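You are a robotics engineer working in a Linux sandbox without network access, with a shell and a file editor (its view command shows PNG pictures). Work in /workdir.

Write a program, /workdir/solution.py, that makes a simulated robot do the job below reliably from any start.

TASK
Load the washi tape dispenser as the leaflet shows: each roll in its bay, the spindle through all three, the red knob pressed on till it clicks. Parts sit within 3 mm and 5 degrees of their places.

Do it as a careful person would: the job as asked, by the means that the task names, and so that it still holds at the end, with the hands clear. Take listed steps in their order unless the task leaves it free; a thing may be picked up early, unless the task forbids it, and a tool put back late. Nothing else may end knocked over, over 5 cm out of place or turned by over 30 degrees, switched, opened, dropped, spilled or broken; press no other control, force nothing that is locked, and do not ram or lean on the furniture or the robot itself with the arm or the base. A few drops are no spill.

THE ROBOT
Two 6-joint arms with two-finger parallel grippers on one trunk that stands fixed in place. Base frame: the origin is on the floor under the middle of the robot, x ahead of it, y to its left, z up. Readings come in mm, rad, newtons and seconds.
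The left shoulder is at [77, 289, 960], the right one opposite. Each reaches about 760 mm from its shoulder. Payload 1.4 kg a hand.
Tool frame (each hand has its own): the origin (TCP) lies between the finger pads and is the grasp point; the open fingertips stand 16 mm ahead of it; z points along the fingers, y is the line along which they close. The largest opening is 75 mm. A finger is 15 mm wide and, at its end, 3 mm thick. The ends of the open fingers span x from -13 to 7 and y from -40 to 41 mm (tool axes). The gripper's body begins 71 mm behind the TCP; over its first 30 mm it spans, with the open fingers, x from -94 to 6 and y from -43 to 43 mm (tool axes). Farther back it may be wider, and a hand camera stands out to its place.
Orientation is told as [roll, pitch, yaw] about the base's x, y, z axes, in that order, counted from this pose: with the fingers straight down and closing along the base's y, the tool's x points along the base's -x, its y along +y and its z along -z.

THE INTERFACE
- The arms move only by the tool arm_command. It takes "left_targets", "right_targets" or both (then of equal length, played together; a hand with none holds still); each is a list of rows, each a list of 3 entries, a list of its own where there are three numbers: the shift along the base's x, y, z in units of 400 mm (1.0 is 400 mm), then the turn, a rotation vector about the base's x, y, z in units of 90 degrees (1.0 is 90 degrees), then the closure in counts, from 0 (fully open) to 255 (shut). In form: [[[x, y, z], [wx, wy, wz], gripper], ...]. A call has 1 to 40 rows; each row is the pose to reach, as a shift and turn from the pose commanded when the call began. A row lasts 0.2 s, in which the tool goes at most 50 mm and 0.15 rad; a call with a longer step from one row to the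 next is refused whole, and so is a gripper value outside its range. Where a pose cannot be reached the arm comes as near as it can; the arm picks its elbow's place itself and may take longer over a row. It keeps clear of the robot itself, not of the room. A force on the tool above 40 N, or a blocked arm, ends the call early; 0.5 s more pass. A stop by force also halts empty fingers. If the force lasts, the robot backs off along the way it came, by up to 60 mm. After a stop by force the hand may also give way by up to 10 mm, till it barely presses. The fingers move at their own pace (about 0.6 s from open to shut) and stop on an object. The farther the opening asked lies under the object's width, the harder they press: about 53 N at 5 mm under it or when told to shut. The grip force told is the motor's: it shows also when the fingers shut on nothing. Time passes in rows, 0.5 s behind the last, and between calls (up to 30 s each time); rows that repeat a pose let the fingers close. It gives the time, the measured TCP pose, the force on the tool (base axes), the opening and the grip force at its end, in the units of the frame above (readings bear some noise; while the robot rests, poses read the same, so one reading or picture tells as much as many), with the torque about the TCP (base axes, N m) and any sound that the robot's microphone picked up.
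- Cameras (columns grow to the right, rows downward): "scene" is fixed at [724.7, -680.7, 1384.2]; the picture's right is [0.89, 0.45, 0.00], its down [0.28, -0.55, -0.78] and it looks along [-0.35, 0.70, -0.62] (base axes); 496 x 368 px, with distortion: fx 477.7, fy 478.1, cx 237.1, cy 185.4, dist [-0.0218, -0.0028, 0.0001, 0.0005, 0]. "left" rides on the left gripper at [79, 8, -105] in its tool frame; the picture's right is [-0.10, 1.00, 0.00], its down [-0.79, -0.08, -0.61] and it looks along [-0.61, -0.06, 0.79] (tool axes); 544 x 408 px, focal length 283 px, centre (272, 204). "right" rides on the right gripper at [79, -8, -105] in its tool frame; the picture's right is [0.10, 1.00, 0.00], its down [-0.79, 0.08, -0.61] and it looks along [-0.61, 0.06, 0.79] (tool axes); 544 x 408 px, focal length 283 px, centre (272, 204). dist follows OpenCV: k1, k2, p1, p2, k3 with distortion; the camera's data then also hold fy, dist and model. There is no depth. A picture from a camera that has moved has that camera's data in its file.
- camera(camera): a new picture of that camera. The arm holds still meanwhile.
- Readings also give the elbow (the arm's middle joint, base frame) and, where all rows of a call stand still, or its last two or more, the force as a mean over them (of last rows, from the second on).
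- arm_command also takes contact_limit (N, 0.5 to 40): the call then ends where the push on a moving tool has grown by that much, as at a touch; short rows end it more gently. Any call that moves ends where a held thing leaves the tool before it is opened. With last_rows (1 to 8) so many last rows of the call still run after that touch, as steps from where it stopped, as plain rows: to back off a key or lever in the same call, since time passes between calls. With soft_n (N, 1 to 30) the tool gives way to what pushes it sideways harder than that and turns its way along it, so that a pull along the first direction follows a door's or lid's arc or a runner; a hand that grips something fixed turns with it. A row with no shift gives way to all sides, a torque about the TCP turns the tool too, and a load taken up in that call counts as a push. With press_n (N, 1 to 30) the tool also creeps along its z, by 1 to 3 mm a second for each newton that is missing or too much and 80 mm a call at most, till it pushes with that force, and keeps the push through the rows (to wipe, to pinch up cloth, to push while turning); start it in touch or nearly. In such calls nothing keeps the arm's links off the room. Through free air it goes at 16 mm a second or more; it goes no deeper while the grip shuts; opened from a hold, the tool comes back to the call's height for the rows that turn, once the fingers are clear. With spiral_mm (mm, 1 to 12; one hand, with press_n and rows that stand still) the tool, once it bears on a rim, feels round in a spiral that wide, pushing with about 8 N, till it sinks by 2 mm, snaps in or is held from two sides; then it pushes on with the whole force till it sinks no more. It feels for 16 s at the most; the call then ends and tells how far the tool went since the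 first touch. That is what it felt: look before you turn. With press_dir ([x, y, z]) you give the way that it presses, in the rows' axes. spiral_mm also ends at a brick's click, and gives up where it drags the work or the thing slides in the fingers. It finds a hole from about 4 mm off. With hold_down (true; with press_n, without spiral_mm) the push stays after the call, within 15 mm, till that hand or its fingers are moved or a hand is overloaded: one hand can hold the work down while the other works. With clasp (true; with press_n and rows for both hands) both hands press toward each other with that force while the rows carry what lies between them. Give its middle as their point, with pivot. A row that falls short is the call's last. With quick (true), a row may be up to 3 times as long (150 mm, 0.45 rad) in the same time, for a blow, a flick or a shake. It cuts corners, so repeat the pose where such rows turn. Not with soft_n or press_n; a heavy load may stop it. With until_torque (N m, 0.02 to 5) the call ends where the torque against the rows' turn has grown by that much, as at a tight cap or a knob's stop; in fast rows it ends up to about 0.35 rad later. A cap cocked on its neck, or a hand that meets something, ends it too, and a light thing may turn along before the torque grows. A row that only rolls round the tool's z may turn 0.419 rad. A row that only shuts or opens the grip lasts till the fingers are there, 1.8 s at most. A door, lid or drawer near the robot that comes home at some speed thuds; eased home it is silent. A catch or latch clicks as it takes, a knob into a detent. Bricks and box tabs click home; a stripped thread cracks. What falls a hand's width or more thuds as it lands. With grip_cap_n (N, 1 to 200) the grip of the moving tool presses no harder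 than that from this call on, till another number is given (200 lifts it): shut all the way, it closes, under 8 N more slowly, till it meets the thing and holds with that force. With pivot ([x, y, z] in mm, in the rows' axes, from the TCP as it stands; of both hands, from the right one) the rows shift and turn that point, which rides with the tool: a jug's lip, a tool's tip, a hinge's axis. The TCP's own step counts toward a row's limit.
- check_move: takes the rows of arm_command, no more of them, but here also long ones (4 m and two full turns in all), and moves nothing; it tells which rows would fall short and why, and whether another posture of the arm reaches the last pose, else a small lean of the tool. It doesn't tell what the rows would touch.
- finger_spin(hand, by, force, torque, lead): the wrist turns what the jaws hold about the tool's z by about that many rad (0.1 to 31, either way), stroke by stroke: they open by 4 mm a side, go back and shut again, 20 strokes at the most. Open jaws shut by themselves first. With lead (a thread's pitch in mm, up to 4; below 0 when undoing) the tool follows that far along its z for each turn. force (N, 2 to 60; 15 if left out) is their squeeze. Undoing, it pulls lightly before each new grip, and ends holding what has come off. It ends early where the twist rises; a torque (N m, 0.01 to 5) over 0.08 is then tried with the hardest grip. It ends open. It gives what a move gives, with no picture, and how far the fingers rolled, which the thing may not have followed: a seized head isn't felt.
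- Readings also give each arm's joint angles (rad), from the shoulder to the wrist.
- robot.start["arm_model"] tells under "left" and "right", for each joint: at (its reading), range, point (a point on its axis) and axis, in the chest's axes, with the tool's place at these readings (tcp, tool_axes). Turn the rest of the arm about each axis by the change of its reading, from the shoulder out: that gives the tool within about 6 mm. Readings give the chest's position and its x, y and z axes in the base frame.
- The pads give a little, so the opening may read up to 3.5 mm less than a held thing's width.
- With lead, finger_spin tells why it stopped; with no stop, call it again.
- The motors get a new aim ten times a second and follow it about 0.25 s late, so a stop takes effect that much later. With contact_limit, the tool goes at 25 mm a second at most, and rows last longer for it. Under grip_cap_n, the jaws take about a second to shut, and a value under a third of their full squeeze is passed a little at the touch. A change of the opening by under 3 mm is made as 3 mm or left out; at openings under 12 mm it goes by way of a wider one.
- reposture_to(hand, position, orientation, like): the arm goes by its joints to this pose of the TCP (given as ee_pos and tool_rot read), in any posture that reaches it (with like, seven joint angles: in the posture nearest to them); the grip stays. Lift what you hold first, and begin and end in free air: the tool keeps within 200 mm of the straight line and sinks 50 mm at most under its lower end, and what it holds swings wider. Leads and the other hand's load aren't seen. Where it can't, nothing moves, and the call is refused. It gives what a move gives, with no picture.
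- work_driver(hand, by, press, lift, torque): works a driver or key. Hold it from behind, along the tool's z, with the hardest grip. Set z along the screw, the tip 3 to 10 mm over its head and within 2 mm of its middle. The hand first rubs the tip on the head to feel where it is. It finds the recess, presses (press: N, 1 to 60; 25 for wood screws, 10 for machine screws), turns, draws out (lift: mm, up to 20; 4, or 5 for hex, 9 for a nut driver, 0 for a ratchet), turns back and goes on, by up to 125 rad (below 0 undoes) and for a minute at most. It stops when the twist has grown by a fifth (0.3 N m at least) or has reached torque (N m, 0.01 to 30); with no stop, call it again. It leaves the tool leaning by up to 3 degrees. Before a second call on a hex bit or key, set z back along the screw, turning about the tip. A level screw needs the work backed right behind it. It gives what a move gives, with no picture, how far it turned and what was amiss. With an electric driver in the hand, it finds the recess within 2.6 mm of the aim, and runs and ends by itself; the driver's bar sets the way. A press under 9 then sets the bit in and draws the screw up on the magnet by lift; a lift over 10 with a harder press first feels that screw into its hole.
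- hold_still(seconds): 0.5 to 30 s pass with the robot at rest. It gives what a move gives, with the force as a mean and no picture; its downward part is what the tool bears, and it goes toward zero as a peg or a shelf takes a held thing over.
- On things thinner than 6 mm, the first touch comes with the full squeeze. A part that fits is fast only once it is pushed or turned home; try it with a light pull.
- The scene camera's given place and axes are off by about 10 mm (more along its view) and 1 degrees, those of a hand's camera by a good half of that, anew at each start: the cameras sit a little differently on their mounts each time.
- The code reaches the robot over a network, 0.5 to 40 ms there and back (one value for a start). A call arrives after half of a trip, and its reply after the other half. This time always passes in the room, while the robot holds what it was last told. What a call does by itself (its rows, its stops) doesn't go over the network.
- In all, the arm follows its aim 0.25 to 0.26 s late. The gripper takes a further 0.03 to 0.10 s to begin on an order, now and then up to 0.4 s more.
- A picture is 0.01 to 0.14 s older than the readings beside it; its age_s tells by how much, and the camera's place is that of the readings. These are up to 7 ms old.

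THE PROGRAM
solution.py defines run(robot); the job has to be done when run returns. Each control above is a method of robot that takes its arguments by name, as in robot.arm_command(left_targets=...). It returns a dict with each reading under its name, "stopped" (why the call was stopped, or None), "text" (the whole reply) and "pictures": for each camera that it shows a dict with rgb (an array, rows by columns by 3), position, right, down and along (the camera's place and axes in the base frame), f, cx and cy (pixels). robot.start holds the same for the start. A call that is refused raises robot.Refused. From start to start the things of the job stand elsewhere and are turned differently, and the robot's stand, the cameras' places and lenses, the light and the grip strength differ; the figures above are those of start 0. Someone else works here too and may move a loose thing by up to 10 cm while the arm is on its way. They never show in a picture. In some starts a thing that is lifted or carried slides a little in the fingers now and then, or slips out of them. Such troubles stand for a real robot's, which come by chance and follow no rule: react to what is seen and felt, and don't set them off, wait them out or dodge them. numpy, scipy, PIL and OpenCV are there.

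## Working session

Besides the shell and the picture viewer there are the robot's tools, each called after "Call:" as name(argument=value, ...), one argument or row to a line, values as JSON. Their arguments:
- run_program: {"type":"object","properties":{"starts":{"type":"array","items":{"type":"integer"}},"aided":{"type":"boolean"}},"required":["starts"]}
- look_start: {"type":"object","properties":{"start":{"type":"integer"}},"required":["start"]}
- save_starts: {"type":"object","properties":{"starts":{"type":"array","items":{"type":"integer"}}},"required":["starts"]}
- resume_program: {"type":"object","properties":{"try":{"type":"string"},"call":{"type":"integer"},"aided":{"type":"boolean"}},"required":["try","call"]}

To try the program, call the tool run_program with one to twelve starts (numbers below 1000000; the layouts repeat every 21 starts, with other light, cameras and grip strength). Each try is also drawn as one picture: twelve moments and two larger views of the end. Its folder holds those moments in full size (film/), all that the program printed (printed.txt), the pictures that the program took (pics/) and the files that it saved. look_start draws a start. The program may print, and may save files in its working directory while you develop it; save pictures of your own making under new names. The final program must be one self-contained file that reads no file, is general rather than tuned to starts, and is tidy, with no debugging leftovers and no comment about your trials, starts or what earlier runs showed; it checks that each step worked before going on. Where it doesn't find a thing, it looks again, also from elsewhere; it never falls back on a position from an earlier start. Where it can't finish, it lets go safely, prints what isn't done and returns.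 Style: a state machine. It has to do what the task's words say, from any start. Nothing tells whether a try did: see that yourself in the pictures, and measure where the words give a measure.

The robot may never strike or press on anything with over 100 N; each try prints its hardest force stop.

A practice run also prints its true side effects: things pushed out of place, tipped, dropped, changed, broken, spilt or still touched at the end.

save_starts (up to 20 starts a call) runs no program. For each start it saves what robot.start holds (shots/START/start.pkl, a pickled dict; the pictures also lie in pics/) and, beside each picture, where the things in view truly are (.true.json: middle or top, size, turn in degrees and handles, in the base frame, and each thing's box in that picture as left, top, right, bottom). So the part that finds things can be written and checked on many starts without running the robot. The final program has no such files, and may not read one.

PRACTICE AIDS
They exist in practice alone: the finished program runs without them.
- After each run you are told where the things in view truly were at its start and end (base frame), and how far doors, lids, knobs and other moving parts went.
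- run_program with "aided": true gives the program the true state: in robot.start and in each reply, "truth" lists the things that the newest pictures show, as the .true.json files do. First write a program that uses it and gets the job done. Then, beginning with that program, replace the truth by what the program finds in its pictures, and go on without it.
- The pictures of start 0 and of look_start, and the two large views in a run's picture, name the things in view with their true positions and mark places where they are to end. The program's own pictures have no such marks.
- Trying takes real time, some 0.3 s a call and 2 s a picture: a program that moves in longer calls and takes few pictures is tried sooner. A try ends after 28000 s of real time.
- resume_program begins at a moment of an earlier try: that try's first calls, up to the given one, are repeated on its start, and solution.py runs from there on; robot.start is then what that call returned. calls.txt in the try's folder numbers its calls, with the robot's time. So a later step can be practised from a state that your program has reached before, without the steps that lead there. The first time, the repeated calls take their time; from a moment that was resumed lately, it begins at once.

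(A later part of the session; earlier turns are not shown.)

```bash
cd /workdir; cat src/i_job.py; cat dev/k.py dev/inj.py dev/q.py dev/sum.sh
```

```text
# ---------------------------------------------------------------- the job

# Poses to look from, for the left hand: azimuth, tilt and place of the tool.
OVERVIEW = [(-8, 0, (300, 130, 1010)), (-8, 24, (350, 140, 1030)), (-8, 46, (340, 150, 1050))]
ELSEWHERE = [(-60, 5, (400, 220, 930)), (20, -15, (330, 110, 930)), (-25, 10, (450, 100, 940))]
PATIENCE = 14                               # troubles before the job is given up


class Job(Worker):
    """The state machine: each state is a method that returns the next one, or None at the end."""

    def __init__(self, robot):
        super().__init__(robot)
        self.parts = [t for t in self.world.things.values() if t is not self.stand]     # in the leaflet's order
        self.spindle, self.knob = self.parts[-2:]
        self.move = self.source = None      # the move under way, and the place that its thing was taken from
        self.backing = None                 # the right hand's grip on the head, while the knob is pressed on
        self.shifts, self.searches = Counter(), Counter()
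        self.choices = self.troubles = 0
        self.setbacks = 0                   # troubles of the move under way

    def run(self):
        state = self.survey
        while state:
            #D note_state(self,state)
            try:
                state = state()
            except (Changed, Stopped, self.robot.Refused) as trouble:
                #D say('TROUBLE',trouble)
                print(f"{state.__name__}: {trouble}")
                self.troubles, self.setbacks = self.troubles + 1, self.setbacks + 1
                self.world.shyness = min(self.world.shyness + 10 * isinstance(trouble, Barred), 20)
                state = None if state == self.release else self.recover if self.troubles < PATIENCE + 2 else self.release
        for part in self.parts:
            if not self.done(part):
                print(f"Not done: the {part.name}{' roll' * (part.name in ROLLS)} isn't in its place.")

    def done(self, part):
        return self.world.loaded(part) and (part is not self.knob or self.clicked())

    def before_pin(self, by):
        return self.move.end @ shift(-PIN_LENGTH - by, 0, 0)

    def scout(self, lookouts):
        """Pictures from these poses, by the hands that are free."""
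        world, views = self.world, []
        for azimuth, tilt, (x, y, z) in lookouts:
            for arm in (a for a in self.arms if not world.held(a)):
                goal = arm.joints(pose(hand_turn(arm.side * azimuth * DEG, tilt * DEG), (x, arm.side * y, z)))
                if world.ease_at(arm, goal[None], 75, {}, None, [self.other(arm).q])[0] > GOOD:
                    with suppress(Changed):
                        self.go(arm, goal, 75)
                        views.append(self.picture(arm))
        return views

    def view_stand(self):
        """Pictures of the stand from near by, by the hands that are free."""
        world, views = self.world, []
        for arm in (a for a in self.arms if not world.held(a)):
            target = world.pose(self.stand) @ shift(-25 * arm.side, *AXIS + [0, 30])
            self.go(arm, world.viewpoint(arm, target, (-0.3 * arm.side, -0.4, 1), (3, 1, 1)), 75)
            views.append(self.picture(arm))
            self.park(arm)
        return views

    def locate(self, views):
        """Check where the things are, and search for those that aren't there."""
        world = self.world
        for thing in world.things.values():
            if thing in world.known() and not isinstance(thing.parent, Arm) and not self.is_there(thing, views):
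                world.lose(thing)
            if thing.origin is None:
                world.find(thing, views)
        world.note_rest()

    def is_there(self, thing, views):
        """Whether a thing is seen at its place, or else near it on the table."""
        world, before = self.world, self.world.save()
        score = world.judge(thing, views, unseen=1)
        if score > (0.33 if thing.parent is None else 0.2):
            return True
        world.restore(before)
        return thing.parent is None and (world.find_again(thing, views, score) or score > 0.22)

    # states

    def survey(self):
        """Look over the table, and learn how the cameras sit and what colour they give it."""
        world, views = self.world, []
        for azimuth, tilt, (x, y, z) in OVERVIEW:
            self.follow({a: [a.joints(pose(hand_turn(a.side * azimuth * DEG, tilt * DEG), (x, a.side * y, z)))]
                         for a in self.arms}, FAST)
            views += [self.picture(arm) for arm in self.arms]
        for arm in self.arms:
            locate_camera(arm, [v for v in views if v.arm is arm])
        world.set_white(views)
        if not world.find(self.stand, views) and not world.find(self.stand, views + self.scout(ELSEWHERE[:2])):
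            print("The stand isn't to be seen.")
            return None
        world.find_leaflet(views)
        world.map_table(views)
        for part in self.parts:
            world.find(part, views)
        world.map_table(views)
        world.note_rest()
        return self.choose

    def search(self):
        """Look again; from elsewhere if something is still missing, and closely at what lies on the stand."""
        world = self.world
        missing = [t for t in self.parts if t not in world.known() and not t.handled]
        views = [self.picture(arm) for arm in self.arms] + self.scout(OVERVIEW[:2])
        self.locate(views)
        if len(world.known()) < len(world.things):
            for arm in filter(world.held, self.arms):
                self.go(arm, world.aside(arm))
                views += [self.picture(arm)] + self.scout(OVERVIEW[:2])
            views += self.scout(ELSEWHERE)
            self.locate(views)
        if world.strays():
            views += self.view_stand()
            for part in world.strays():
                world.find(part, views, world.middle(part))
        world.claim(t for t in missing if t in world.known())
        self.searches.update(t for t in world.things.values() if t not in world.known())
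        return self.choose

    def choose(self):
        world = self.world
        #D report(self)
        part = next((p for p in self.parts if not self.done(p)), None)
        for thing in (t for t in world.things.values() if t not in world.known()):
            if self.searches[thing] < (2 if thing in (part, self.stand) else 1):
                return self.search
        self.choices += 1
        if self.stand.origin is None or part and part.origin is None or self.choices > 3 * PATIENCE:
            return self.give_up
        if any(map(world.held, self.arms)):
            return self.go_on
        if part is None:
            return self.inspect
        self.move, self.setbacks = world.next_move(part, self.shifts), 0
        return self.fetch if self.move else self.give_up

    def fetch(self):
        move, world = self.move, self.world
        arm, thing = move.arm, move.thing
        threaded = thing.parent is self.stand and world.threaded(thing)
        self.park(self.other(arm))
        self.reach_for(move)
        self.source = world.middle(thing)
        world.note_rest()
        self.clasp(move)
        if not threaded:
            self.pick_up(move)
        return self.delivery()

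    def delivery(self):
        if not self.move.loads:
            return self.set_down
        return {self.spindle: self.thread_spindle, self.knob: self.offer_knob}.get(self.move.thing, self.seat_roll)

    def go_on(self):
        """After a setback, deliver what the hand holds if that can still be done, and else lay it down."""
        move, world = self.move, self.world
        if not move.loads or self.setbacks > 2 or not world.can_load(move) or world.unsettled():
            self.move = world.laying(move, self.source)
        return self.delivery()

    def set_down(self):
        self.lay_down(self.move)
        self.shifts[self.move.thing] += 1
        return self.choose

    def seat_roll(self):
        move, world = self.move, self.world
        arm, roll = move.arm, move.thing
        high, over, near = (shift(x, 0, z) @ move.end for x, z in zip(ENTRY[roll.name], DESCENT))
        middle = ROLLS[roll.name][1], AXIS[0], 55
        self.arrive(move, high, move.end, middle, (0.2 * move.end[0, 0], -0.5, 1), (8, 0.3, 0.3))
        self.bring(move, over, (1.2, 3, 3, 2 * DEG), self.arms)
        self.bring(move, near, (2, 2, 3, 2 * DEG), self.arms)
        for back, drop in ((0.8, 7), (1.8, 9), (0, 11)):        # a leaning hand jams only on the ridge ahead of it
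            low, last = (shift(0, 0, z) @ move.end @ shift(-back, 0, 0) for z in (17, 1))
            self.bring(move, low, (1, 1.5, 2.5, 1.2 * DEG), self.arms)
            self.glide(arm, self.loading_pose(move, last), GENTLE, free=False)
            self.confirm(self.arms, self.stand, roll)
            #D say('before release',world.in_stand(roll)[:3,3]-move.end[:3,3])
            if world.misfit(roll)[0] < drop:
                break
        else:
            raise Changed(f"the {roll.name} roll doesn't go down into its bay")
        self.leave_in_stand(arm)
        self.confirm(self.arms, self.stand, roll)
        #D say('seated',roll.name,roll.origin[:3,3]-move.end[:3,3],roll.origin[:3,0]*57)
        return self.choose

    def thread_spindle(self):
        move, world, arm, spindle = self.move, self.world, self.right, self.spindle
        length = SHAFT_LENGTH + PIN_LENGTH

        def short(by):
            return move.end @ shift(-by, 0, 0)
        if world.shortfall(spindle) > length:
            self.arrive(move, shift(0, 0, LIFT) @ short(TRAVEL), short(TRAVEL), (70, *AXIS), (-0.2, -1, 0.6), (3, 1, 3))
            self.bring(move, short(TRAVEL), (2, 2, 2, 1.5 * DEG), self.arms)
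            self.bring(move, short(length + 3), (1.5, 1, 1, 1 * DEG), self.arms)
        for by, tight in ((102, False), (85, True), (55, False), (20, False), (0, True)):
            for push in (1.0, 2.0, 2.8) if tight else (0, 1.0, 2.0):
                if world.shortfall(spindle) > by + 2.5:
                    path = self.working_in(move, short(by), 0, (push > 0) * (0.4 + 0.3 * push) * DEG)
                    self.follow({arm: path}, GENTLE, {arm: -push * world.pose(self.stand)[:3, 0]}, 8, free=False)
                    self.confirm(self.arms, self.stand, spindle)
                    #D say('insert',by,push,world.in_stand(spindle)[:3,3]-short(by)[:3,3],world.in_stand(spindle)[:3,0]*57,world.pose(self.stand)[:2,3],heading(world.pose(self.stand))*57.3)
            if world.shortfall(spindle) > by + THREADED["spindle"] - 1:
                raise Changed("the spindle doesn't go in")
        self.leave_in_stand(arm)
        self.confirm(self.arms, self.stand, spindle)
        #D say('seated spindle',spindle.origin[:3,3]-move.end[:3,3],spindle.origin[:3,0]*57)
        return self.choose

    def offer_knob(self):
        """Line the knob up with the pin, and take hold of the spindle's head to back it."""
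        move, world = self.move, self.world
        apart = not world.threaded(self.knob)
        if apart:
            start = shift(0, 0, LIFT) @ self.before_pin(15)
            self.arrive(move, start, self.before_pin(0), (-65, *AXIS), (0, -1, 1), (5, 0.5, 0.5))
            self.bring(move, self.before_pin(9), (2, 1.5, 1.5, 1.2 * DEG), self.arms)
        self.backing = world.regrip(self.spindle, [self.left.joints(self.loading_pose(move, move.end))])
        self.reach_for(self.backing, watchful=False)
        self.clasp(self.backing)
        return self.engage_knob if apart else self.press_knob

    def engage_knob(self):
        """Work the knob onto the pin lightly. Where it meets the pin's end instead, line it up anew."""
        world, left, right = self.world, self.left, self.right
        for force, radius in ((2.5, 0.7), (2, 1.2), (1.5, 2.2), (2.5, 3)):
            self.confirm([right], self.stand, self.spindle)
            self.bring(self.move, self.before_pin(3), (2, 0.6, 0.6, 1.2 * DEG), [left])
            self.squeeze({left: self.working_in(self.move, self.move.end, radius, 0),
                          right: self.working_in(self.backing, self.backing.end, 0, 0.3 * radius * DEG)}, force, 20)
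            left_to_go = gap(world.pose(self.knob), world.pose(self.spindle))[0] + FLEX * force - SPAN
            #D say('engage',force,'left to go %.1f'%left_to_go,world.in_stand(self.knob)[:3,3],world.in_stand(self.spindle)[:3,3])
            if left_to_go < 4.5:
                return self.press_knob
            self.bear({arm: np.zeros(3) for arm in self.arms})
        raise Changed("the knob doesn't go onto the pin")

    def press_knob(self):
        """Press the knob and the spindle's head together till it clicks."""
        world, left, right = self.world, self.left, self.right
        goals = {move.arm: [move.arm.joints(self.loading_pose(move, move.end))] for move in (self.move, self.backing)}
        for peak in (20, 24, 28, 32):
            if not self.clicked():
                with suppress(Stopped):     # the robot eases off by itself where a push seems to be blocked
                    self.squeeze(goals, 10)
                    #D say('press',peak,world.in_stand(self.knob)[:3,3],world.in_stand(self.spindle)[:3,3],left.force,right.force)
                    self.surge(peak / 10)
        self.squeeze(goals, 0.5, 10)
        if not self.clicked():
            raise Changed("the knob doesn't click")
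        self.leave_in_stand(left)
        self.follow({right: goals[right]}, GENTLE, {right: -1.2 * world.pose(self.stand)[:3, 0]}, 4, free=False)
        self.leave_in_stand(right)
        return self.choose

    def inspect(self):
        """See that every part sits in its place, and take the hands away."""
        world = self.world
        for arm in self.arms:
            self.park(arm)
        views = self.view_stand()
        for thing in world.things.values():
            world.judge(thing, views)
            #D if thing is not self.stand: say('final',thing.name,world.in_stand(thing)[:3,3]-seats(thing.name)[0][:3,3],'%.1f'%(world.misfit(thing)[1]*57))
        return None if all(map(self.done, self.parts)) else self.choose

    def recover(self):
        """Get the hands out of harm's way with what they still hold."""
        world = self.world
        for arm in (a for a in self.arms if world.held(a) and not self.holds(a)):
            world.lose(world.held(arm))
        pushing = {arm: np.zeros(3) for arm in self.arms if arm.push.any() and world.held(arm) is not self.stand}
        if pushing:
            self.bear(pushing)
        for arm in self.arms:
            thing = world.held(arm)
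            short = world.shortfall(thing) if thing in (self.spindle, self.knob) and self.stand in world.known() else np.inf
            if thing is None and arm.closure == 255 and arm.width > 3:
                self.let_go(arm, arm.width)
            elif self.clicked() if thing is self.knob else short < THREADED["spindle"]:
                self.leave_in_stand(arm)
            elif short < (TRAVEL if thing is self.spindle else PIN_LENGTH + 10):
                back = (TRAVEL if thing is self.spindle else PIN_LENGTH + 10) - short
                self.glide(arm, pose(p=-back * world.pose(thing)[:3, 0]) @ arm.tool(), 2 * GENTLE, free=False)
            height = world.table + 115 - arm.tool()[2, 3]
            if height > 10 or world.held(arm) is self.stand:
                with suppress(Barred):
                    (self.lift if world.held(arm) else self.withdraw)(arm, max(height, 0))
        return self.search if self.troubles < PATIENCE else self.give_up

    def give_up(self):
        """Lay down what a hand holds, and take the hands away."""
        world = self.world
        if any(map(world.held, self.arms)):
            self.lay_down(world.laying(self.move, self.source))
        for arm in self.arms:
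            self.park(arm)

    def release(self):
        """Where nothing else works, lower what a hand holds till it meets something, and let go."""
        world = self.world
        for arm in filter(world.held, self.arms):
            load = world.held(arm)
            path = arm.joints(pose(p=np.outer(np.arange(0, -300, -3), UP)) @ arm.tool())
            touch = np.argmax(world.ease_at(arm, path, arm.width, {load: None}, load) < 0)
            with suppress(Stopped):
                self.follow({arm: path[:touch + 1]}, SLOW, free=False)
            self.let_go(arm, arm.width)
            world.lose(load)
            self.withdraw(arm, 80)


def run(robot):
    Job(robot).run()
STATE['keep']=1


# practice only: open the fingers at chosen moments, so that the recovery can be rehearsed
import os,glob
def _take():
    for f in sorted(glob.glob('/workdir/dev/queue/*.todo')):
        try: os.rename(f,f[:-4]+'done')
        except OSError: continue
        return eval(open(f[:-4]+'done').read())
    return []
INJ={'plan':None,'state':None,'n':0}
_ns=note_state
def note_state(job,state):
    INJ['state'],INJ['n']=state.__name__,0;_ns(job,state)
def _drop(job,arm,cut=None):
    say('INJECT',INJ['state'],job.world.held(arm).name,job.world.in_stand(job.world.held(arm))[:3,3])
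    job.robot.arm_command(**{arm.hand+'_targets':[[[0,0,0],[0,0,0],closure_for(arm.width+8)]]*4})
    job.take_in(job.robot.arm_command(**{arm.hand+'_targets':[[[0,0,0],[0,0,0],255]]*5}))
    raise Stopped('injected drop')
_send=Body.send
def send(self,aims):
    if INJ['plan'] is None: INJ['plan']=_take();say('PLAN',INJ['plan'])
    t=self.move.thing if self.move else None
    if t is not None and t.parent in aims:
        INJ['n']+=1
        for p in INJ['plan']:
            st,name,when=p
            if st==INJ['state'] and name==t.name:
                if isinstance(when,float):
                    INJ['plan'].remove(p);_send(self,{a:q[:max(2,int(len(q)*when))] for a,q in aims.items()});_drop(self,t.parent)
                elif (INJ['n']>when if isinstance(when,int) else eval(when,{'p':self.world.in_stand(t)[:3,3]})):
                    INJ['plan'].remove(p);_drop(self,t.parent)
    _send(self,aims)
Body.send=send
import sys,glob,os
for f in glob.glob('/workdir/dev/queue/*'): os.remove(f)
for i,p in enumerate(eval(sys.argv[1])): open('/workdir/dev/queue/%02d.todo'%i,'w').write(repr(p))
#!/bin/bash
# sum.sh NNN
for d in /workdir/runs/$1*; do echo "--- $(basename $d)"; python - $d <<'E'
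import sys,re
out='';low={}
for l in open(sys.argv[1]+'/log.txt'):
    c,_,t=l.strip().partition(' ');t=re.sub(r'\s+',' ',t.strip()).replace('[ ','[').replace(' ]',']')
    if t.startswith('== STATE fetch'): out+=f'\n{c} '+t[15:]
    elif t.startswith('TROUBLE'): out+=f' !!{c} '+t[8:60]+'!!'
    elif t.startswith('before release'): out+=' rel'+t[15:]
    elif t.startswith('insert'): p=t.split('[');out+=' i%s:%s'%('/'.join(p[0].split()[1:]),p[1].split()[0])
    elif t.startswith('engage'): out+=' eng%s:%s'%(t.split()[1],t.split()[5])
    elif t.startswith('press'): out+=' p'+t.split()[1]
    elif t.startswith('TEXT'): out+=f' <{c} '+t[6:50]+'>'
    elif t.startswith('loosen') and int(c)>9: out+='~'
    elif t.startswith('bring'): out+='.'
    elif t.startswith('INJECT'): out+=' '+t
    elif t.startswith('find ') and int(c)>9: out+=' {%s}'%t[5:]
    elif t.startswith('== STATE give') or t.startswith('== STATE rel'): out+=' '+t
    elif t.startswith('go ') and float(t.split()[3])<0.8: out+=f' go{c}:{t.split()[3]}'
    elif t.startswith('== STATE inspect'): out+='\n'
    elif t.startswith('final'): out+=' '+t[6:9]+t[t.index('['):]
    elif t.startswith('end'): out+=' | '+t
    elif t.startswith('pic') and float(t.split()[4])<.35: out+=f' ({c}{t.split()[2]} {t.split()[3][:3]}{t.split()[4]})'
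print(out.strip())
E
done
```

```bash
cd /workdir; cat dev/ed.py; cat dev/f1.py; cat dev/r1.py; cat dev/p4.py; cat dev/dbg.py; cat dev/rec.py; ./dev/sum.sh 031
```

```text
def sub(f,a,b,n=1):
    s=open('/workdir/src/'+f).read();assert s.count(a)>=1,(f,a);assert n==0 or s.count(a)==n,(f,a,s.count(a));open('/workdir/src/'+f,'w').write(s.replace(a,b))
# f1.py run call name: repeat the search that starts at this checkpoint
import os;os.environ['D']='1'
from r1 import *
class Got(Exception): pass
def views_at(run,call):
    job=job_at(run,call);R=Replay(run);R.i=call;R.k=sum(x[0]=='camera' for x in R.R[:call+1]);job.robot=R
    def loc(v): raise Got(v)
    job.locate=loc;o=STATE['out'];STATE['out']=open(os.devnull,'w')
    try: job.search()
    except Got as g: STATE['out']=o;del job.locate;return job,g.args[0]
if __name__=='__main__':
  for a in sys.argv[1:]:
    run,call=a.split(':');job,V=views_at(run,int(call));t0=time.time();job.locate(V);report(job);print(run,'%.0f s'%(time.time()-t0),[(t.name,job.world.loaded(t)) for t in job.parts if t.parent is job.stand])
# explain low-ease routes: replays a run's geometry from looks/checkpoints
from lib import *
import keep
def explain(w,arm,q,width,load=None):
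    other=[a for a in w.arms if a is not arm][0]
    c,r,want=w.spheres(arm,q[None],width,load);c=c[0];n=len(hand_spheres(width))
    poses={t:None for t in w.known() if load and load in (t,t.parent)}
    name=lambda i,n,m:'hand%s'%hand_spheres(width)[i,:3].round() if i<n else 'load' if i<m-8 else ['wrist','motor','elbow','end','f1','f2','f3','heel'][i-m+8]
    f=(w.distance(c,poses)-r)/want;i=f.argmin();h=c[i,2]-w.table
    d=dict(table=h,trunk=max(c[i,0]-125,c[i,2]-1000),leaf=w.before_leaflet(c[i])-10,clutter=max(look_up(w.open,c[i][None])[0]-6,h-CLUTTER_HEIGHT),**{t.name:t.solid.distance(apply(inv(w.pose(t)),c[i][None]))[0] for t in w.known() if t not in poses})
    th,sz,_=w.spheres(other,other.q[None],other.width);th=th[0];D=cdist(c,th)-sz-r[:,None];D[:,sz==0]=999;a,b=np.unravel_index(D.argmin(),D.shape)
    return 'room %.1f | %s-%s %.1f at %s| arms %s-%s %.1f'%(arm.room(q)/.12,name(i,n,len(c)),min(d,key=d.get),f[i],c[i].round(),name(a,n,len(c)),name(b,n,len(th)),(D.min()-10)/15)
def job_at(run,call):
    return keep.load('/workdir/runs/%s/state_%03d.pkl'%(run,call),globals())
def show(w,arm,goal,width=75):
    r=w.route(arm,goal,width,w.other(arm).q);path,least=r.path,r.ease;load=w.held(arm);other=[a for a in w.arms if a is not arm][0]
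    print(arm.hand,'least %.1f'%least,[arm.tool(q)[:3,3].round() for q in [arm.q,*path]],'other',other.tool()[:3,3].round())
    P=np.vstack([np.linspace(a,b,12) for a,b in zip([arm.q,*path],path)]);e=w.ease_at(arm,P,width,{t:None for t in w.known() if load and load in (t,t.parent)},load,[other.q]);print(e)
    print('  ',explain(w,arm,P[e.argmin()],width,load))
# simulated planning on all layouts
from lib import *
W=worlds();STATE['out']=open(os.devnull,'w')
def f(M): return '(%d,%d,%d)'%(M[0,3],M[1,3],heading(M)/DEG)
ks=eval(sys.argv[1])
for k in ks:
    E=W[k];T=E.things;t0=time.time();s=f'{k}: {f(E.pose(E.stand))}';sh=Counter()
    for t in T.values(): t.handled=False
    for step in range(16):
        part=next((p for p in list(T.values())[1:] if not E.loaded(p)),None)
        if part is None: break
        m=E.next_move(part,sh)
        if m is None: s+=' STUCK '+part.name;break
        if m.loads:
            s+=f' {m.thing.name[:3]}:{m.arm.hand[0]}{m.ease:.1f}'+'*'*int(m.arm.side*m.end[0,0]<0);E.put(m.thing,E.pose(E.stand)@m.end,(1,1,1),(0,0,0),E.stand)
            if m.thing.name=='knob':
                l,r=E.arms;S=E.pose(E.stand);ql=l.joints(S@m.end@m.grip);b=E.regrip(T['spindle'],[ql]);qr=r.joints(S@b.end@b.grip);s+=' back %.1f'%b.ease
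                for a,q,G,sg in((l,ql,m.grip,1),(r,qr,b.grip,-1)):
                    a.q=q;a.reading=a.motor_pose(q);a.push_point=inv(G)[:3,3];s+=" room %.2f"%a.room(q+a.strain(q,25*sg*S[:3,0],a.push_point))
        else:
            s+=f' [{m.thing.name} {m.arm.hand[0]}{m.ease:.1f} {f(m.end)}]';E.lay(m.thing,m.end,1,.1);sh[m.thing]+=1
    print(s,'%.0fs'%(time.time()-t0),flush=True)


LOG=[];STATE={'calls':0,'pics':0,'out':None,'truth':{},'hook':None}
np.set_printoptions(precision=1,suppress=True,linewidth=200)
def say(*a):
    if STATE['out'] is None: STATE['out']=open('log.txt','w')
    print('%3d'%STATE['calls'],*a,file=STATE['out'],flush=True)
def note_track(job,view,thing,score):
    if STATE['hook']: STATE['hook'](job,view,thing,score)
    if score is not None: say('    pic',STATE['pics'],view.arm.hand[0],thing.name,'%.2f'%score,'LOW' if score<.5 else '')
def report(job):
    w=job.world
    say('world',' '.join('%s(%d,%d,%d|%d)'%(t.name[:3],*w.pose(t)[:3,3],heading(w.pose(t))/DEG) for t in w.known()),'table %.1f'%w.table)
def checkpoint(job,tag=''):
    import sys;sys.path.insert(0,'/workdir/dev');import keep
    if STATE.get('keep'): keep.dump(job,'state_%03d.pkl'%STATE['calls'],globals());say('CHECKPOINT',tag)
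def restore(robot,run,call):
    import sys;sys.path.insert(0,'/workdir/dev');import keep
    job=keep.load('/workdir/runs/%s/state_%03d.pkl'%(run,call),globals());job.robot=robot;STATE['calls']=call
    return job
def snap(job):
    w=job.world
    return dict(x=w.x.copy(),P=w.P.copy(),things={n:(getattr(t.parent,'hand',getattr(t.parent,'name',None)),t.origin) for n,t in w.things.items()},
      arms={a.hand:dict(q=a.q,width=a.width,mount=a.mount,white=getattr(a,'white',None),last=w.last_q[a]) for a in job.arms})
def note_look(job,before,things):
    import pickle
    r=dict(call=STATE['calls'],pic=STATE['pics'],hands=[v.arm.hand for v in job.views],things=[t.name for t in things],before=before,after=snap(job))
    with open(STATE.get('dir','.')+'/looks.pkl','ab') as f: pickle.dump(r,f)
def note_state(job,state):
    m=job.move;n=state.__name__
    say('== STATE',n,*([m.thing.name,m.arm.hand,round(m.ease,1),'load' if m.loads else m.end[:2,3]] if n=='fetch' else []));checkpoint(job,n)


class _Rec:
    def __init__(s,robot):
        import pickle
        s._r=robot;s.start=robot.start;s.Refused=robot.Refused;s._f=open('rec.pkl','wb');s._p=pickle;s._put('start',{},robot.start)
    def _put(s,n,k,r):
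        if n=='camera': r={**r,'pictures':{c:{a:b for a,b in p.items() if a!='rgb'} for c,p in r['pictures'].items()}}
        s._p.dump((n,k,r),s._f);s._f.flush()
    def __getattr__(s,n):
        def call(**k):
            STATE['calls']+=1;STATE['pics']+=n=='camera'
            try: r=getattr(s._r,n)(**k)
            except s.Refused as e: s._put(n,k,('refused',str(e)));raise
            extra=[l for l in r['text'].split('\n') if not l.startswith(('t:','left_','right_','left joints','right joints','chest','stops so far'))] if n!='camera' else []
            if extra: say('TEXT',extra)
            s._put(n,k,r);return r
        return call
_run=run
def run(robot):
    import pickle,time
    t0=time.process_time()
    try: _run(_Rec(robot))
    finally: pickle.dump(LOG,open('follow.pkl','wb'));say('end cpu %.0f pics %d'%(time.process_time()-t0,STATE['pics']))
--- 031_start10
9 stand right 1.4 [600. -20.]~ INJECT set_down stand [0. 0. 0.] !!29 injected drop!! {stand 0.65}
36 stand left 1.7 [600. -20.]
62 yellow left 1.7 [480. -80.]~
88 teal left 2.1 load~ !!111 something is in the way!!... rel[-0.4 0.3 3.1]
137 pink right 1.3 load go156:0.4~~ INJECT seat_roll pink [4.4 10.9 104.2] !!162 injected drop!! go166:0.2~~ {pink 0.61}~~~~ {pink 0.63}
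174 pink right 0.9 [460. 140.]~
204 pink left 1.1 load~.... rel[1. -1. 7.7].. rel[0.1 -1.1 7.5]
262 yellow right 1.7 [540. -160.]~
286 yellow right 1.6 load~.~.~..~.~~.~. rel[-0.7 3.9 11.1].. rel[0.6 -0.2 5.2]
363 spindle right 1.4 load (386r spi0.34). (390r spi0.30). (396r spi0.26). (402r spi0.25).~ (405r spi0.26) i102/0:0.6 i85/1.0:-0.3 i55/0:2.7 i55/1.0:-1.6 i20/0:0. i0/1.0:0.7
425 knob left 1.8 load. (450r spi0.33)... eng2.5:-1.8 p20 <469 'heard: snap']>
 tea[-0.5 0.1 -0.2] 0.2 pin[-0. 0. -0.1] 0.4 yel[0.1 -0.1 -0.2] 0.7 spi[0.5 -0.3 0.3] 0.3 kno[1. 0.1 -0.] 0.2 | end cpu 141 pics 191
--- 031_start11
9 yellow left 1.7 [380. -40.]~
30 stand right 1.7 [520. -20.] (34l tea-0.25) {teal 0.69} !!34 the teal isn't where it was!!
40 stand right 1.7 [520. -20.]
65 teal left 1.9 load~ INJECT seat_roll teal [-26.4 11.1 106.5] !!82 injected drop!! {teal 0.69}
88 pink left 1.5 load~ INJECT seat_roll pink [-4.9 8.5 108.3] !!105 injected drop!!~~~ {pink 0.57}~~ {pink 0.58}
118 pink left 1.7 [460. 120.] go134:0.4~
143 pink left 1.4 load~.... rel[0.7 -0.2 4.8]
187 yellow left 0.7 load~~ INJECT seat_roll yellow [17.7 9.6 106.3] !!206 injected drop!! {yellow 0.55}
213 yellow left 1.3 [460. 100.] (217r yel0.33)
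236 yellow left 1.3 load~... rel[-0.5 -0.2 3.7]
274 spindle right 1.5 load~~.. i102/0:-0.6 i85/1.0:-7.7 i55/0:0.1 i20/0:-0.6 i0/1.0:0.9
325 knob left 2.3 load... eng2.5:-0.5 p20 <369 'heard: snap']>
 tea[-0.4 -0.1 -0.3] 0.2 pin[0.9 0.1 -0.] 0.8 yel[-1. 0.1 -0.1] 0.6 spi[0.5 -0.4 1.] 0.3 kno[0.9 0. -0.] 0.2 | end cpu 142 pics 159
--- 031_start12
9 teal left 1.0 load (13l tea-0.26) (13r tea-0.27) !!13 the teal isn't where it was expected!! {teal 0.72}
20 stand right 1.7 [540. -60.]
45 teal left 1.0 load INJECT seat_roll teal [-23.1 8.3 96.6] !!64 injected drop!!~~~~~~~~~~~ {teal 0.73}~~~~~~~~~~~~~~~~~~~~~ {teal 0.74}
77 teal right 0.6 [400. 100.] go90:0.6~
102 teal left 1.0 load... rel[-0.2 0.1 0.4]
138 pink left 1.4 load..... rel[0.5 -0.2 5.2]
185 yellow left 1.3 load go186:0.7..~. rel[-0.3 -0.5 0.3]
226 spindle right 1.8 load. INJECT thread_spindle spindle [180.8 8.3 42.6] !!252 injected drop!!~~~~~~~~ {spindle 0.59} == STATE give_up | end cpu 146 pics 111
--- 031_start16
9 stand left 1.7 [500. 0.]~~~~
34 teal left 2.3 load. INJECT seat_roll teal [-27.2 8.2 71.] !!59 injected drop!! {teal 0.66}
66 pink left 1.3 load <84 'stopped in row 7 (left hand): the held thin> !!85 stopped in row 7 (left hand): the held thing left th!!~~~~~~~~~~~~ {pink 0.60}
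92 pink left 1.3 load.. INJECT seat_roll pink [-1.7 8. 74.9] !!122 injected drop!!~~~ {pink 0.66}
130 yellow left 1.3 load.. INJECT seat_roll yellow [22. 8. 72.4] !!157 injected drop!!~~ {yellow 0.58}~~~~~~~~~~~~~~~~ {yellow 0.63}
171 yellow left 1.7 [460. -80.]~
191 yellow left 1.2 load~.... rel[-0. 0.4 2.3]
234 spindle right 1.8 load.. INJECT thread_spindle spindle [176.5 9.6 45.] !!261 injected drop!!~~~~~~~~~~~~~ {spindle 0.56} == STATE give_up | end cpu 146 pics 112
--- 031_start18
9 teal left 1.0 load~ INJECT seat_roll teal [-23.2 8.8 97.8] !!30 injected drop!!~~~~~~ {teal 0.62}~~~~~~~~ {teal 0.64}
43 teal right 0.8 [400. 20.]~~
65 stand right 1.7 [480. 60.]~
92 teal left 1.7 load... rel[0.5 -0.4 1.1]
130 pink left 1.3 load~. INJECT seat_roll pink [-0.9 8.8 97.7] !!153 injected drop!!~~~~ {pink 0.63}
161 yellow left 1.5 load~.. INJECT seat_roll yellow [22. 8.7 74.2] !!187 injected drop!!~~~~ {yellow 0.63}
196 spindle right 1.8 load...... i102/0:1. i85/1.0:-4.5 i55/0:0.8 i20/0:2.7 i20/1.0:-4.3 i0/1.0:1.1
269 knob left 1.6 load~..... eng2.5:-0.1 p20 <323 'heard: snap']>
 tea[1.3 0.2 -0.5] 1.0 pin[-1. 0.1 -0.2] 1.8 yel[-0.4 0.1 -0.2] 1.2 spi[0.6 -0. 0.5] 0.4 kno[1.3 0.2 0.1] 0.1 | end cpu 120 pics 135
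--- 031_start4
9 stand right 1.7 [520. -20.] (13r sta0.08)~~~~~ !!13 the stand isn't where it was!!~~~~~~~~
19 stand right 1.7 [520. -20.]~
51 teal left 2.2 load INJECT seat_roll teal [-26.1 5.4 103.4] !!73 injected drop!! {teal 0.74}
79 pink left 1.4 load~... rel[0.1 0.2 2.8]
117 yellow left 1.6 load <129 'stopped in row 7 (left hand): the held thin> !!130 stopped in row 7 (left hand): the held thing left th!! {yellow 0.73}
137 yellow left 1.7 [460. 80.]~
158 yellow left 1.3 load~.. INJECT seat_roll yellow [23.7 9.8 59.1] !!189 injected drop!!~~~~~~ (198l yel0.00) (198r yel0.29)~~~~~~ (204l yel0.00)~ (204r yel0.28).~~~~~~... rel[0.1 0.2 0.4]
223 spindle right 1.6 load.. i102/0:-0.3 i85/1.0:-7.6 i55/0:0.7 i20/0:1. INJECT thread_spindle spindle [79.5 8.5 44.4] !!263 injected drop!!~... i102/0:-0.7 i85/1.0:-7.7 i55/0:0.9 i20/0:1.6 i0/1.0:2.1
306 knob left 2.3 load... eng2.5:-0.2 p20 <352 'heard: snap']>
 tea[-0.8 -0.1 -0.] 0.5 pin[-0.1 0.2 -0.2] 1.3 yel[-0.5 0.2 -0.3] 0.0 spi[1.2 -0.3 0.8] 0.5 kno[1.4 -0. -0.1] 0.2 | end cpu 111 pics 155
--- 031_start5
9 stand right 1.7 [520. -20.] (13r sta-0.01) (13l sta-0.07) !!13 the stand isn't where it was expected!! {stand 0.68}
19 stand left 1.2 [480. 0.] {spindle 0.56}~~~
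44 stand right 1.7 [500. -20.] go44:-0.1
67 teal left 0.8 load. INJECT seat_roll teal [-26.7 8.3 72.9] !!91 injected drop!! {teal 0.67}
98 pink left 1.4 load~~... rel[1.1 0.2 4.]
131 yellow left 1.3 load {spindle 0.56}~. INJECT seat_roll yellow [21.1 7.6 72.7] <155 'stopped in row 1 (left hand): the held thin> !!155 injected drop!!~ {yellow 0.39}
164 spindle right 1.8 load (168l yel0.33)~~... i102/0:0.2 i85/1.0:-7.5 i55/0:17.9 i55/1.0:17.1~ i55/2.0:17.3 !!213 the spindle doesn't go in!!~... i102/0:-0.3 i85/1.0:-7.6 i55/0:15.3~ i55/1.0:15.9~~ i55/2.0:14. !!254 the spindle doesn't go in!! {pink 0.72}.. i102/0:0.5 i85/1.0:-7.6 i55/0:18.3~ i55/1.0:19.1~ i55/2.0:17. !!291 the spindle doesn't go in!!~~ {yellow 0.56}
313 yellow left 1.7 [380. 80.]~ (317l yel0.09) (317r spi0.32) (321l yel0.28)~~~~ (336r spi0.31) {spindle 0.46}
345 yellow left 1.2 load {spindle 0.51}. !!375 something is in the way!!~. !!390 something is in the way!!. !!405 something is in the way!!~ (414r spi0.34) {spindle 0.61} !!414 the spindle isn't where it was!!~
432 yellow left 1.3 load (456l spi0.16) (456r spi0.03)~ {spindle 0.31}... rel[1. -0.2 3.2]
480 spindle right 1.5 [343.4 16.6] (484r spi0.23) (484l spi0.01) !!484 the spindle isn't where it was expected!!~~~~~~~~~~~~~~~ {spindle 0.42}
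490 spindle right 1.5 [343.4 16.6] (494r spi0.21) (494l spi-0.00) !!494 the spindle isn't where it was expected!!~~~~~~~~~~~~~ {spindle 0.40}
500 spindle right 1.5 [343.4 16.6] (504r spi0.19) (504l spi-0.00) !!504 the spindle isn't where it was expected!!~~~~~~~~~~~~ {spindle 0.43}
510 spindle right 1.5 [343.4 16.6] (514r spi0.24) (514l spi0.02) !!514 the spindle isn't where it was expected!! == STATE give_up | end cpu 301 pics 226
--- 031_start6
9 stand right 1.7 [540. -160.]~
38 teal left 0.6 load~ (54l spi0.34) {spindle 0.49}. INJECT seat_roll teal [-21.7 9. 98.2] !!61 injected drop!!~~~~~~~~~~~~~~ {teal 0.62}~~~~~~~~~~~~~~~~ {teal 0.62}
74 teal right 0.9 [440. -200.] go91:0.5~
101 stand right 1.7 [480. -100.]
124 teal right 0.8 load~.... rel[-0.1 -1.8 2.2]
166 pink left 1.2 load~..... rel[0.8 0.7 3.6]
218 yellow left 1.7 [380. -60.]
246 yellow left 1.2 load~.... rel[-0.2 0.8 3.1] (289l yel0.34)
289 spindle right 1.7 load go302:-0.1 !!309 something is in the way!! go314:-1.6.~. !!331 something is in the way!! !!331 a pose is out of reach!! !!331 a pose is out of reach!! !!331 a pose is out of reach!! !!331 a pose is out of reach!! !!331 a pose is out of reach!! !!331 a pose is out of reach!! !!331 a pose is out of reach!! !!331 a pose is out of reach!! !!331 a pose is out of reach!! !!331 a pose is out of reach!! !!331 a pose is out of reach!! !!331 a pose is out of reach!! !!331 a pose is out of reach!! == STATE release | end cpu 140 pics 132
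```

```bash
cd /workdir; awk '$1>=286 && $1<=432' runs/031_start5/log.txt | grep -v CHECKPOINT | cut -c1-220 | head -220
```

```text
288     loosen stand left [-10.4   0.2  -0.2   0.1  -0.    1.2]
288     pic 135 l stand 0.59 
288     pic 135 l spindle 0.60 
288     pic 135 r spindle 0.61 
288 insert 55 1.0 [19.1 -1.7  1.2] [-57.    1.8  -1.3] [472.1   7.3] -37.84651987835796
291     loosen stand left [-11.8  -0.5   0.1   0.1  -0.    1.6]
291     pic 137 l stand 0.58 
291     pic 137 l spindle 0.60 
291     pic 137 r spindle 0.63 
291 insert 55 2.0 [17.  -1.7 -0.8] [-57.    2.1  -0.6] [462.3  14.4] -36.466842601386304
291 TROUBLE the spindle doesn't go in
291 == STATE recover
293   glide right 0 miss 2.3 [ 1.5 -1.   1.4]
294   glide right 0 miss 2.6 [1.3 0.9 2.1]
294 == STATE search
296 go left 1 1.7
298 judge stand [7.  6.9]
298 judge teal [8.9 7.4]
298 judge pink [7.  8.5]
298     loosen yellow left [ 5.1 -1.6  4.  -0.4  2.2  0.5]
298 judge yellow [6.4 5. ]
298 judge knob [7.4]
298 go left 1 2.0
300 go left 1 2.0
301     loosen yellow left [-0.3  1.1  2.2 -0.2  7.2  0.1]
301 judge yellow [6.7 5.2 6.5]
301 find yellow 0.56
301 == STATE choose
301 world sta(462,13,739|-35) tea(445,36,781|-34) pin(462,24,782|-34) yel(488,6,783|-37) spi(607,-87,847|141) kno(456,-101,747|-42) table 738.8
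301 == STATE go_on
301 == STATE set_down
301 go left 1 2.0
302 go right 1 2.0
305     pic 143 r spindle 0.60 
305     pic 143 l stand 0.71 
305     pic 143 l teal 0.69 
305     pic 143 l pink 0.81 
305     pic 143 l yellow 0.45 LOW
305     pic 143 l spindle 0.62 
306   glide right 0 miss 2.4 [0.4 0.8 2.2]
307   glide right 1 miss 3.5 [0.8 0.5 3.3]
308   glide right 2 miss 1.0 [1.  0.1 0.2]
309     pic 144 r spindle 0.54 
310   glide right 0 miss 3.1 [ 0.4  0.5 -3. ]
312   glide right 0 miss 5.5 [2.5 0.1 4.8]
313     pic 145 r spindle 0.59 
313 == STATE choose
313 world sta(461,14,739|-35) tea(444,37,781|-34) pin(461,25,782|-34) yel(486,7,782|-37) spi(586,-147,752|120) kno(456,-100,747|-43) table 738.8
313 == STATE fetch yellow left 1.7 [380.  80.]
313 go right 1 2.0
314 go left 1 2.0
317     loosen pink left [-2.4  2.1 -0.8  0.1 -3.9  0.1]
317     pic 147 l pink 0.82 
317     pic 147 l yellow 0.09 LOW
317     pic 147 l spindle 0.59 
317     pic 147 l knob 0.94 
317     pic 147 r stand 0.64 
317     pic 147 r teal 0.63 
317     pic 147 r pink 0.69 
317     pic 147 r yellow 0.53 
317     pic 147 r spindle 0.32 LOW
317     pic 147 r knob 0.80 
318   glide left 0 miss 6.0 [-2.   1.6 -5.3]
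319   glide left 1 miss 10.4 [-5.4  3.8 -7.8]
320   glide left 2 miss 1.3 [-0.3 -0.6 -1. ]
321     pic 148 l stand 0.69 
321     pic 148 l yellow 0.28 LOW
322   glide left 0 miss 8.2 [-4.2  2.9 -6.3]
323   glide left 1 miss 1.8 [-0.4  0.8 -1.5]
324   glide left 2 miss 4.7 [-2.5  1.6 -3.5]
325   glide left 3 miss 2.6 [-1.6 -0.1 -2. ]
326     pic 149 l stand 0.70 
327   glide left 0 miss 3.4 [-2.2  1.1 -2.3]
328   glide left 1 miss 3.3 [ 1.7 -2.2  1.8]
329   glide left 2 miss 2.6 [-1.4  0.9 -2. ]
330   glide left 3 miss 1.0 [ 0.4 -0.8  0.5]
331 clasp yellow 46.4 [-0.9 -0.4  0.3 -0.1 -0.1 -0.1]
332   glide left 0 miss 4.2 [-2.1  1.5 -3.2]
333     loosen yellow left [-2.1  1.   7.2 -0.   4.2  0.7]
333     loosen yellow left [-2.1  1.   7.2 -0.   4.2  0.7]
333     pic 150 l yellow 0.53 
333 == STATE set_down
333 go left 3 1.5
336     pic 152 l stand 0.63 
336     pic 152 l teal 0.88 
336     loosen pink left [ 1.2  0.6 -0.8  0.   4.8 -1.2]
336     pic 152 l pink 0.73 
336     loosen yellow left [-1.  -0.1 -1.4  0.  -0.2  0.9]
336     pic 152 l yellow 0.71 
336     pic 152 l knob 0.66 
336     pic 152 r stand 0.64 
336     pic 152 r teal 0.57 
336     pic 152 r pink 0.62 
336     pic 152 r spindle 0.31 LOW
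336     pic 152 r knob 0.79 
336 judge spindle [0.4 0.6]
336 judge spindle [ 1.3 -0.9]
336 judge spindle [ 0.9 -0.4]
336 judge spindle [ 0.2 -0.7]
336 judge spindle [ 0.4 -0.7]
336 judge spindle [ 0.8 -0.5]
336 judge spindle [ 0.4 -0.5]
336 judge spindle [-2.  -0.6]
336 judge spindle [ 0.5 -0.9]
336 judge spindle [ 0.7 -0.9]
336 find spindle 0.46
337   glide left 0 miss 6.6 [-3.6  1.7 -4.9]
338   glide left 1 miss 3.1 [-0.9 -0.3 -2.5]
339   glide left 2 miss 2.2 [-0.5  0.5 -1.7]
340   glide left 3 miss 1.3 [-0.3 -0.8 -0.4]
341     pic 153 l yellow 0.75 
342   glide left 0 miss 6.0 [-2.8  4.2 -3.1]
344   glide left 0 miss 11.6 [-5.6  4.8 -9. ]
345     pic 154 l yellow 0.80 
345 == STATE choose
345 world sta(462,12,739|-35) tea(445,36,781|-34) pin(463,22,783|-35) yel(382,77,751|-107) spi(586,-146,752|120) kno(456,-101,747|-25) table 738.7
345 == STATE fetch yellow left 1.2 load
345 go left 1 1.6
348     pic 156 l stand 0.65 
348     pic 156 l teal 0.87 
348     pic 156 l pink 0.76 
348     pic 156 l yellow 0.83 
348     pic 156 l knob 0.90 
348     pic 156 r stand 0.62 
348     pic 156 r teal 0.61 
348     pic 156 r pink 0.66 
348     pic 156 r spindle 0.36 LOW
348     pic 156 r knob 0.81 
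348 judge spindle [-0.4  1. ]
348 judge spindle [ 0.5 -0.3]
348 judge spindle [ 0.1 -0.4]
348 judge spindle [ 0.4 -0.7]
348 judge spindle [ 0.2 -0.6]
348 judge spindle [-0.2 -0.7]
348 judge spindle [ 0.2 -0.5]
348 judge spindle [ 0.  -0.6]
348 judge spindle [ 0.3 -1. ]
348 judge spindle [ 0.5 -1.2]
348 find spindle 0.51
349   glide left 0 miss 5.2 [-2.3 -0.4 -4.2]
350   glide left 1 miss 2.8 [ 0.  -1.8 -1.2]
351   glide left 2 miss 3.4 [ 0.1 -2.8 -0.9]
352   glide left 3 miss 2.8 [ 0.5 -2.1 -1.2]
353     pic 157 l yellow 0.78 
354   glide left 0 miss 3.5 [-0.6 -2.  -2.5]
355   glide left 1 miss 3.3 [-0.7 -1.9 -2.3]
356   glide left 2 miss 3.4 [ 0.7 -2.8 -1. ]
357   glide left 3 miss 3.3 [ 0.9 -2.9 -0.6]
358     pic 158 l yellow 0.87 
359   glide left 0 miss 2.7 [ 0.2 -2.2 -0.8]
360   glide left 1 miss 3.1 [ 0.7 -2.7 -0.6]
361   glide left 2 miss 1.9 [-0.5 -1.1 -1.2]
362   glide left 3 miss 1.5 [-0.1 -1.2 -0.7]
363 clasp yellow 46.4 [-0.8  1.1  0.4 -0.2  0.5 -0.4]
364   glide left 0 miss 10.8 [-4.8  4.5 -8.5]
365     pic 159 l yellow 0.73 
365 == STATE seat_roll
365 go left 2 1.5
366 go right 1 2.0
369     pic 161 l stand 0.71 
369     pic 161 l teal 0.86 
369     pic 161 l pink 0.80 
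369     pic 161 l yellow 0.61 
369     pic 161 l spindle 0.80 
369     pic 161 l knob 0.92 
369     pic 161 r stand 0.62 
369     pic 161 r teal 0.73 
369     pic 161 r pink 0.45 LOW
369     pic 161 r yellow 0.52 
369     pic 161 r spindle 0.47 LOW
369     pic 161 r knob 0.53 
370   glide left 0 miss 2.6 [-1.9  0.8 -1.5]
371   glide left 1 miss 7.7 [-4.1  2.2 -6.1]
372   glide left 2 miss 0.7 [ 0.   0.1 -0.6]
374     pic 163 l stand 0.68 
374     pic 163 l yellow 0.59 
374     pic 163 r stand 0.63 
374     pic 163 r yellow 0.47 LOW
374 bring yellow [22.2  9.  98. ] off [0.2 1.3 0.9] 0.7 in hand [-1.4  0.9 -0.2 -1.1 -0.2 -0.7]
375   glide left 0 miss 13.8 [ -5.9   3.5 -11.8]
375 TROUBLE something is in the way
375 == STATE recover
376   glide left 0 miss 9.4 [-4.3  3.3 -7.5]
376 == STATE search
378 go right 1 2.0
380 judge stand [6.1 6.9]
380 judge teal [7.4 7.4]
380     loosen pink left [-0.1 -0.2  0.7 -0.  -2.3  0.2]
380 judge pink [8.3 4.8 7.2]
380 judge spindle [8.3 4.8 3.7]
380 judge knob [9.2 7.8]
380 == STATE choose
380 world sta(462,12,739|-35) tea(445,35,781|-34) pin(464,21,782|-34) yel(497,0,857|-34) spi(586,-146,752|120) kno(456,-101,747|-27) table 738.7
380 == STATE go_on
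380 == STATE seat_roll
380 go left 1 2.0
381 go right 1 2.0
384     pic 168 l stand 0.74 
384     pic 168 l teal 0.79 
384     pic 168 l pink 0.80 
384     pic 168 l yellow 0.61 
384     pic 168 l spindle 0.82 
384     pic 168 l knob 0.93 
384     pic 168 r stand 0.61 
384     pic 168 r teal 0.74 
384     pic 168 r pink 0.44 LOW
384     pic 168 r yellow 0.48 LOW
384     pic 168 r spindle 0.49 LOW
385   glide left 0 miss 3.0 [-2.1  0.8 -2. ]
386   glide left 1 miss 1.9 [-1.4  0.2 -1.3]
387   glide left 2 miss 1.1 [-0.5  0.4 -0.8]
389     pic 170 l stand 0.69 
389     pic 170 l yellow 0.57 
389     pic 170 r stand 0.61 
389     pic 170 r yellow 0.46 LOW
389 bring yellow [22.2  9.  98. ] off [ 0.6 -0.5  0.9] 0.6 in hand [-1.6  0.9 -0.3 -1.2 -0.3 -0.8]
390   glide left 0 miss 13.4 [ -4.3   4.2 -11.8]
390 TROUBLE something is in the way
390 == STATE recover
391   glide left 0 miss 6.4 [-3.7  1.4 -4.9]
```

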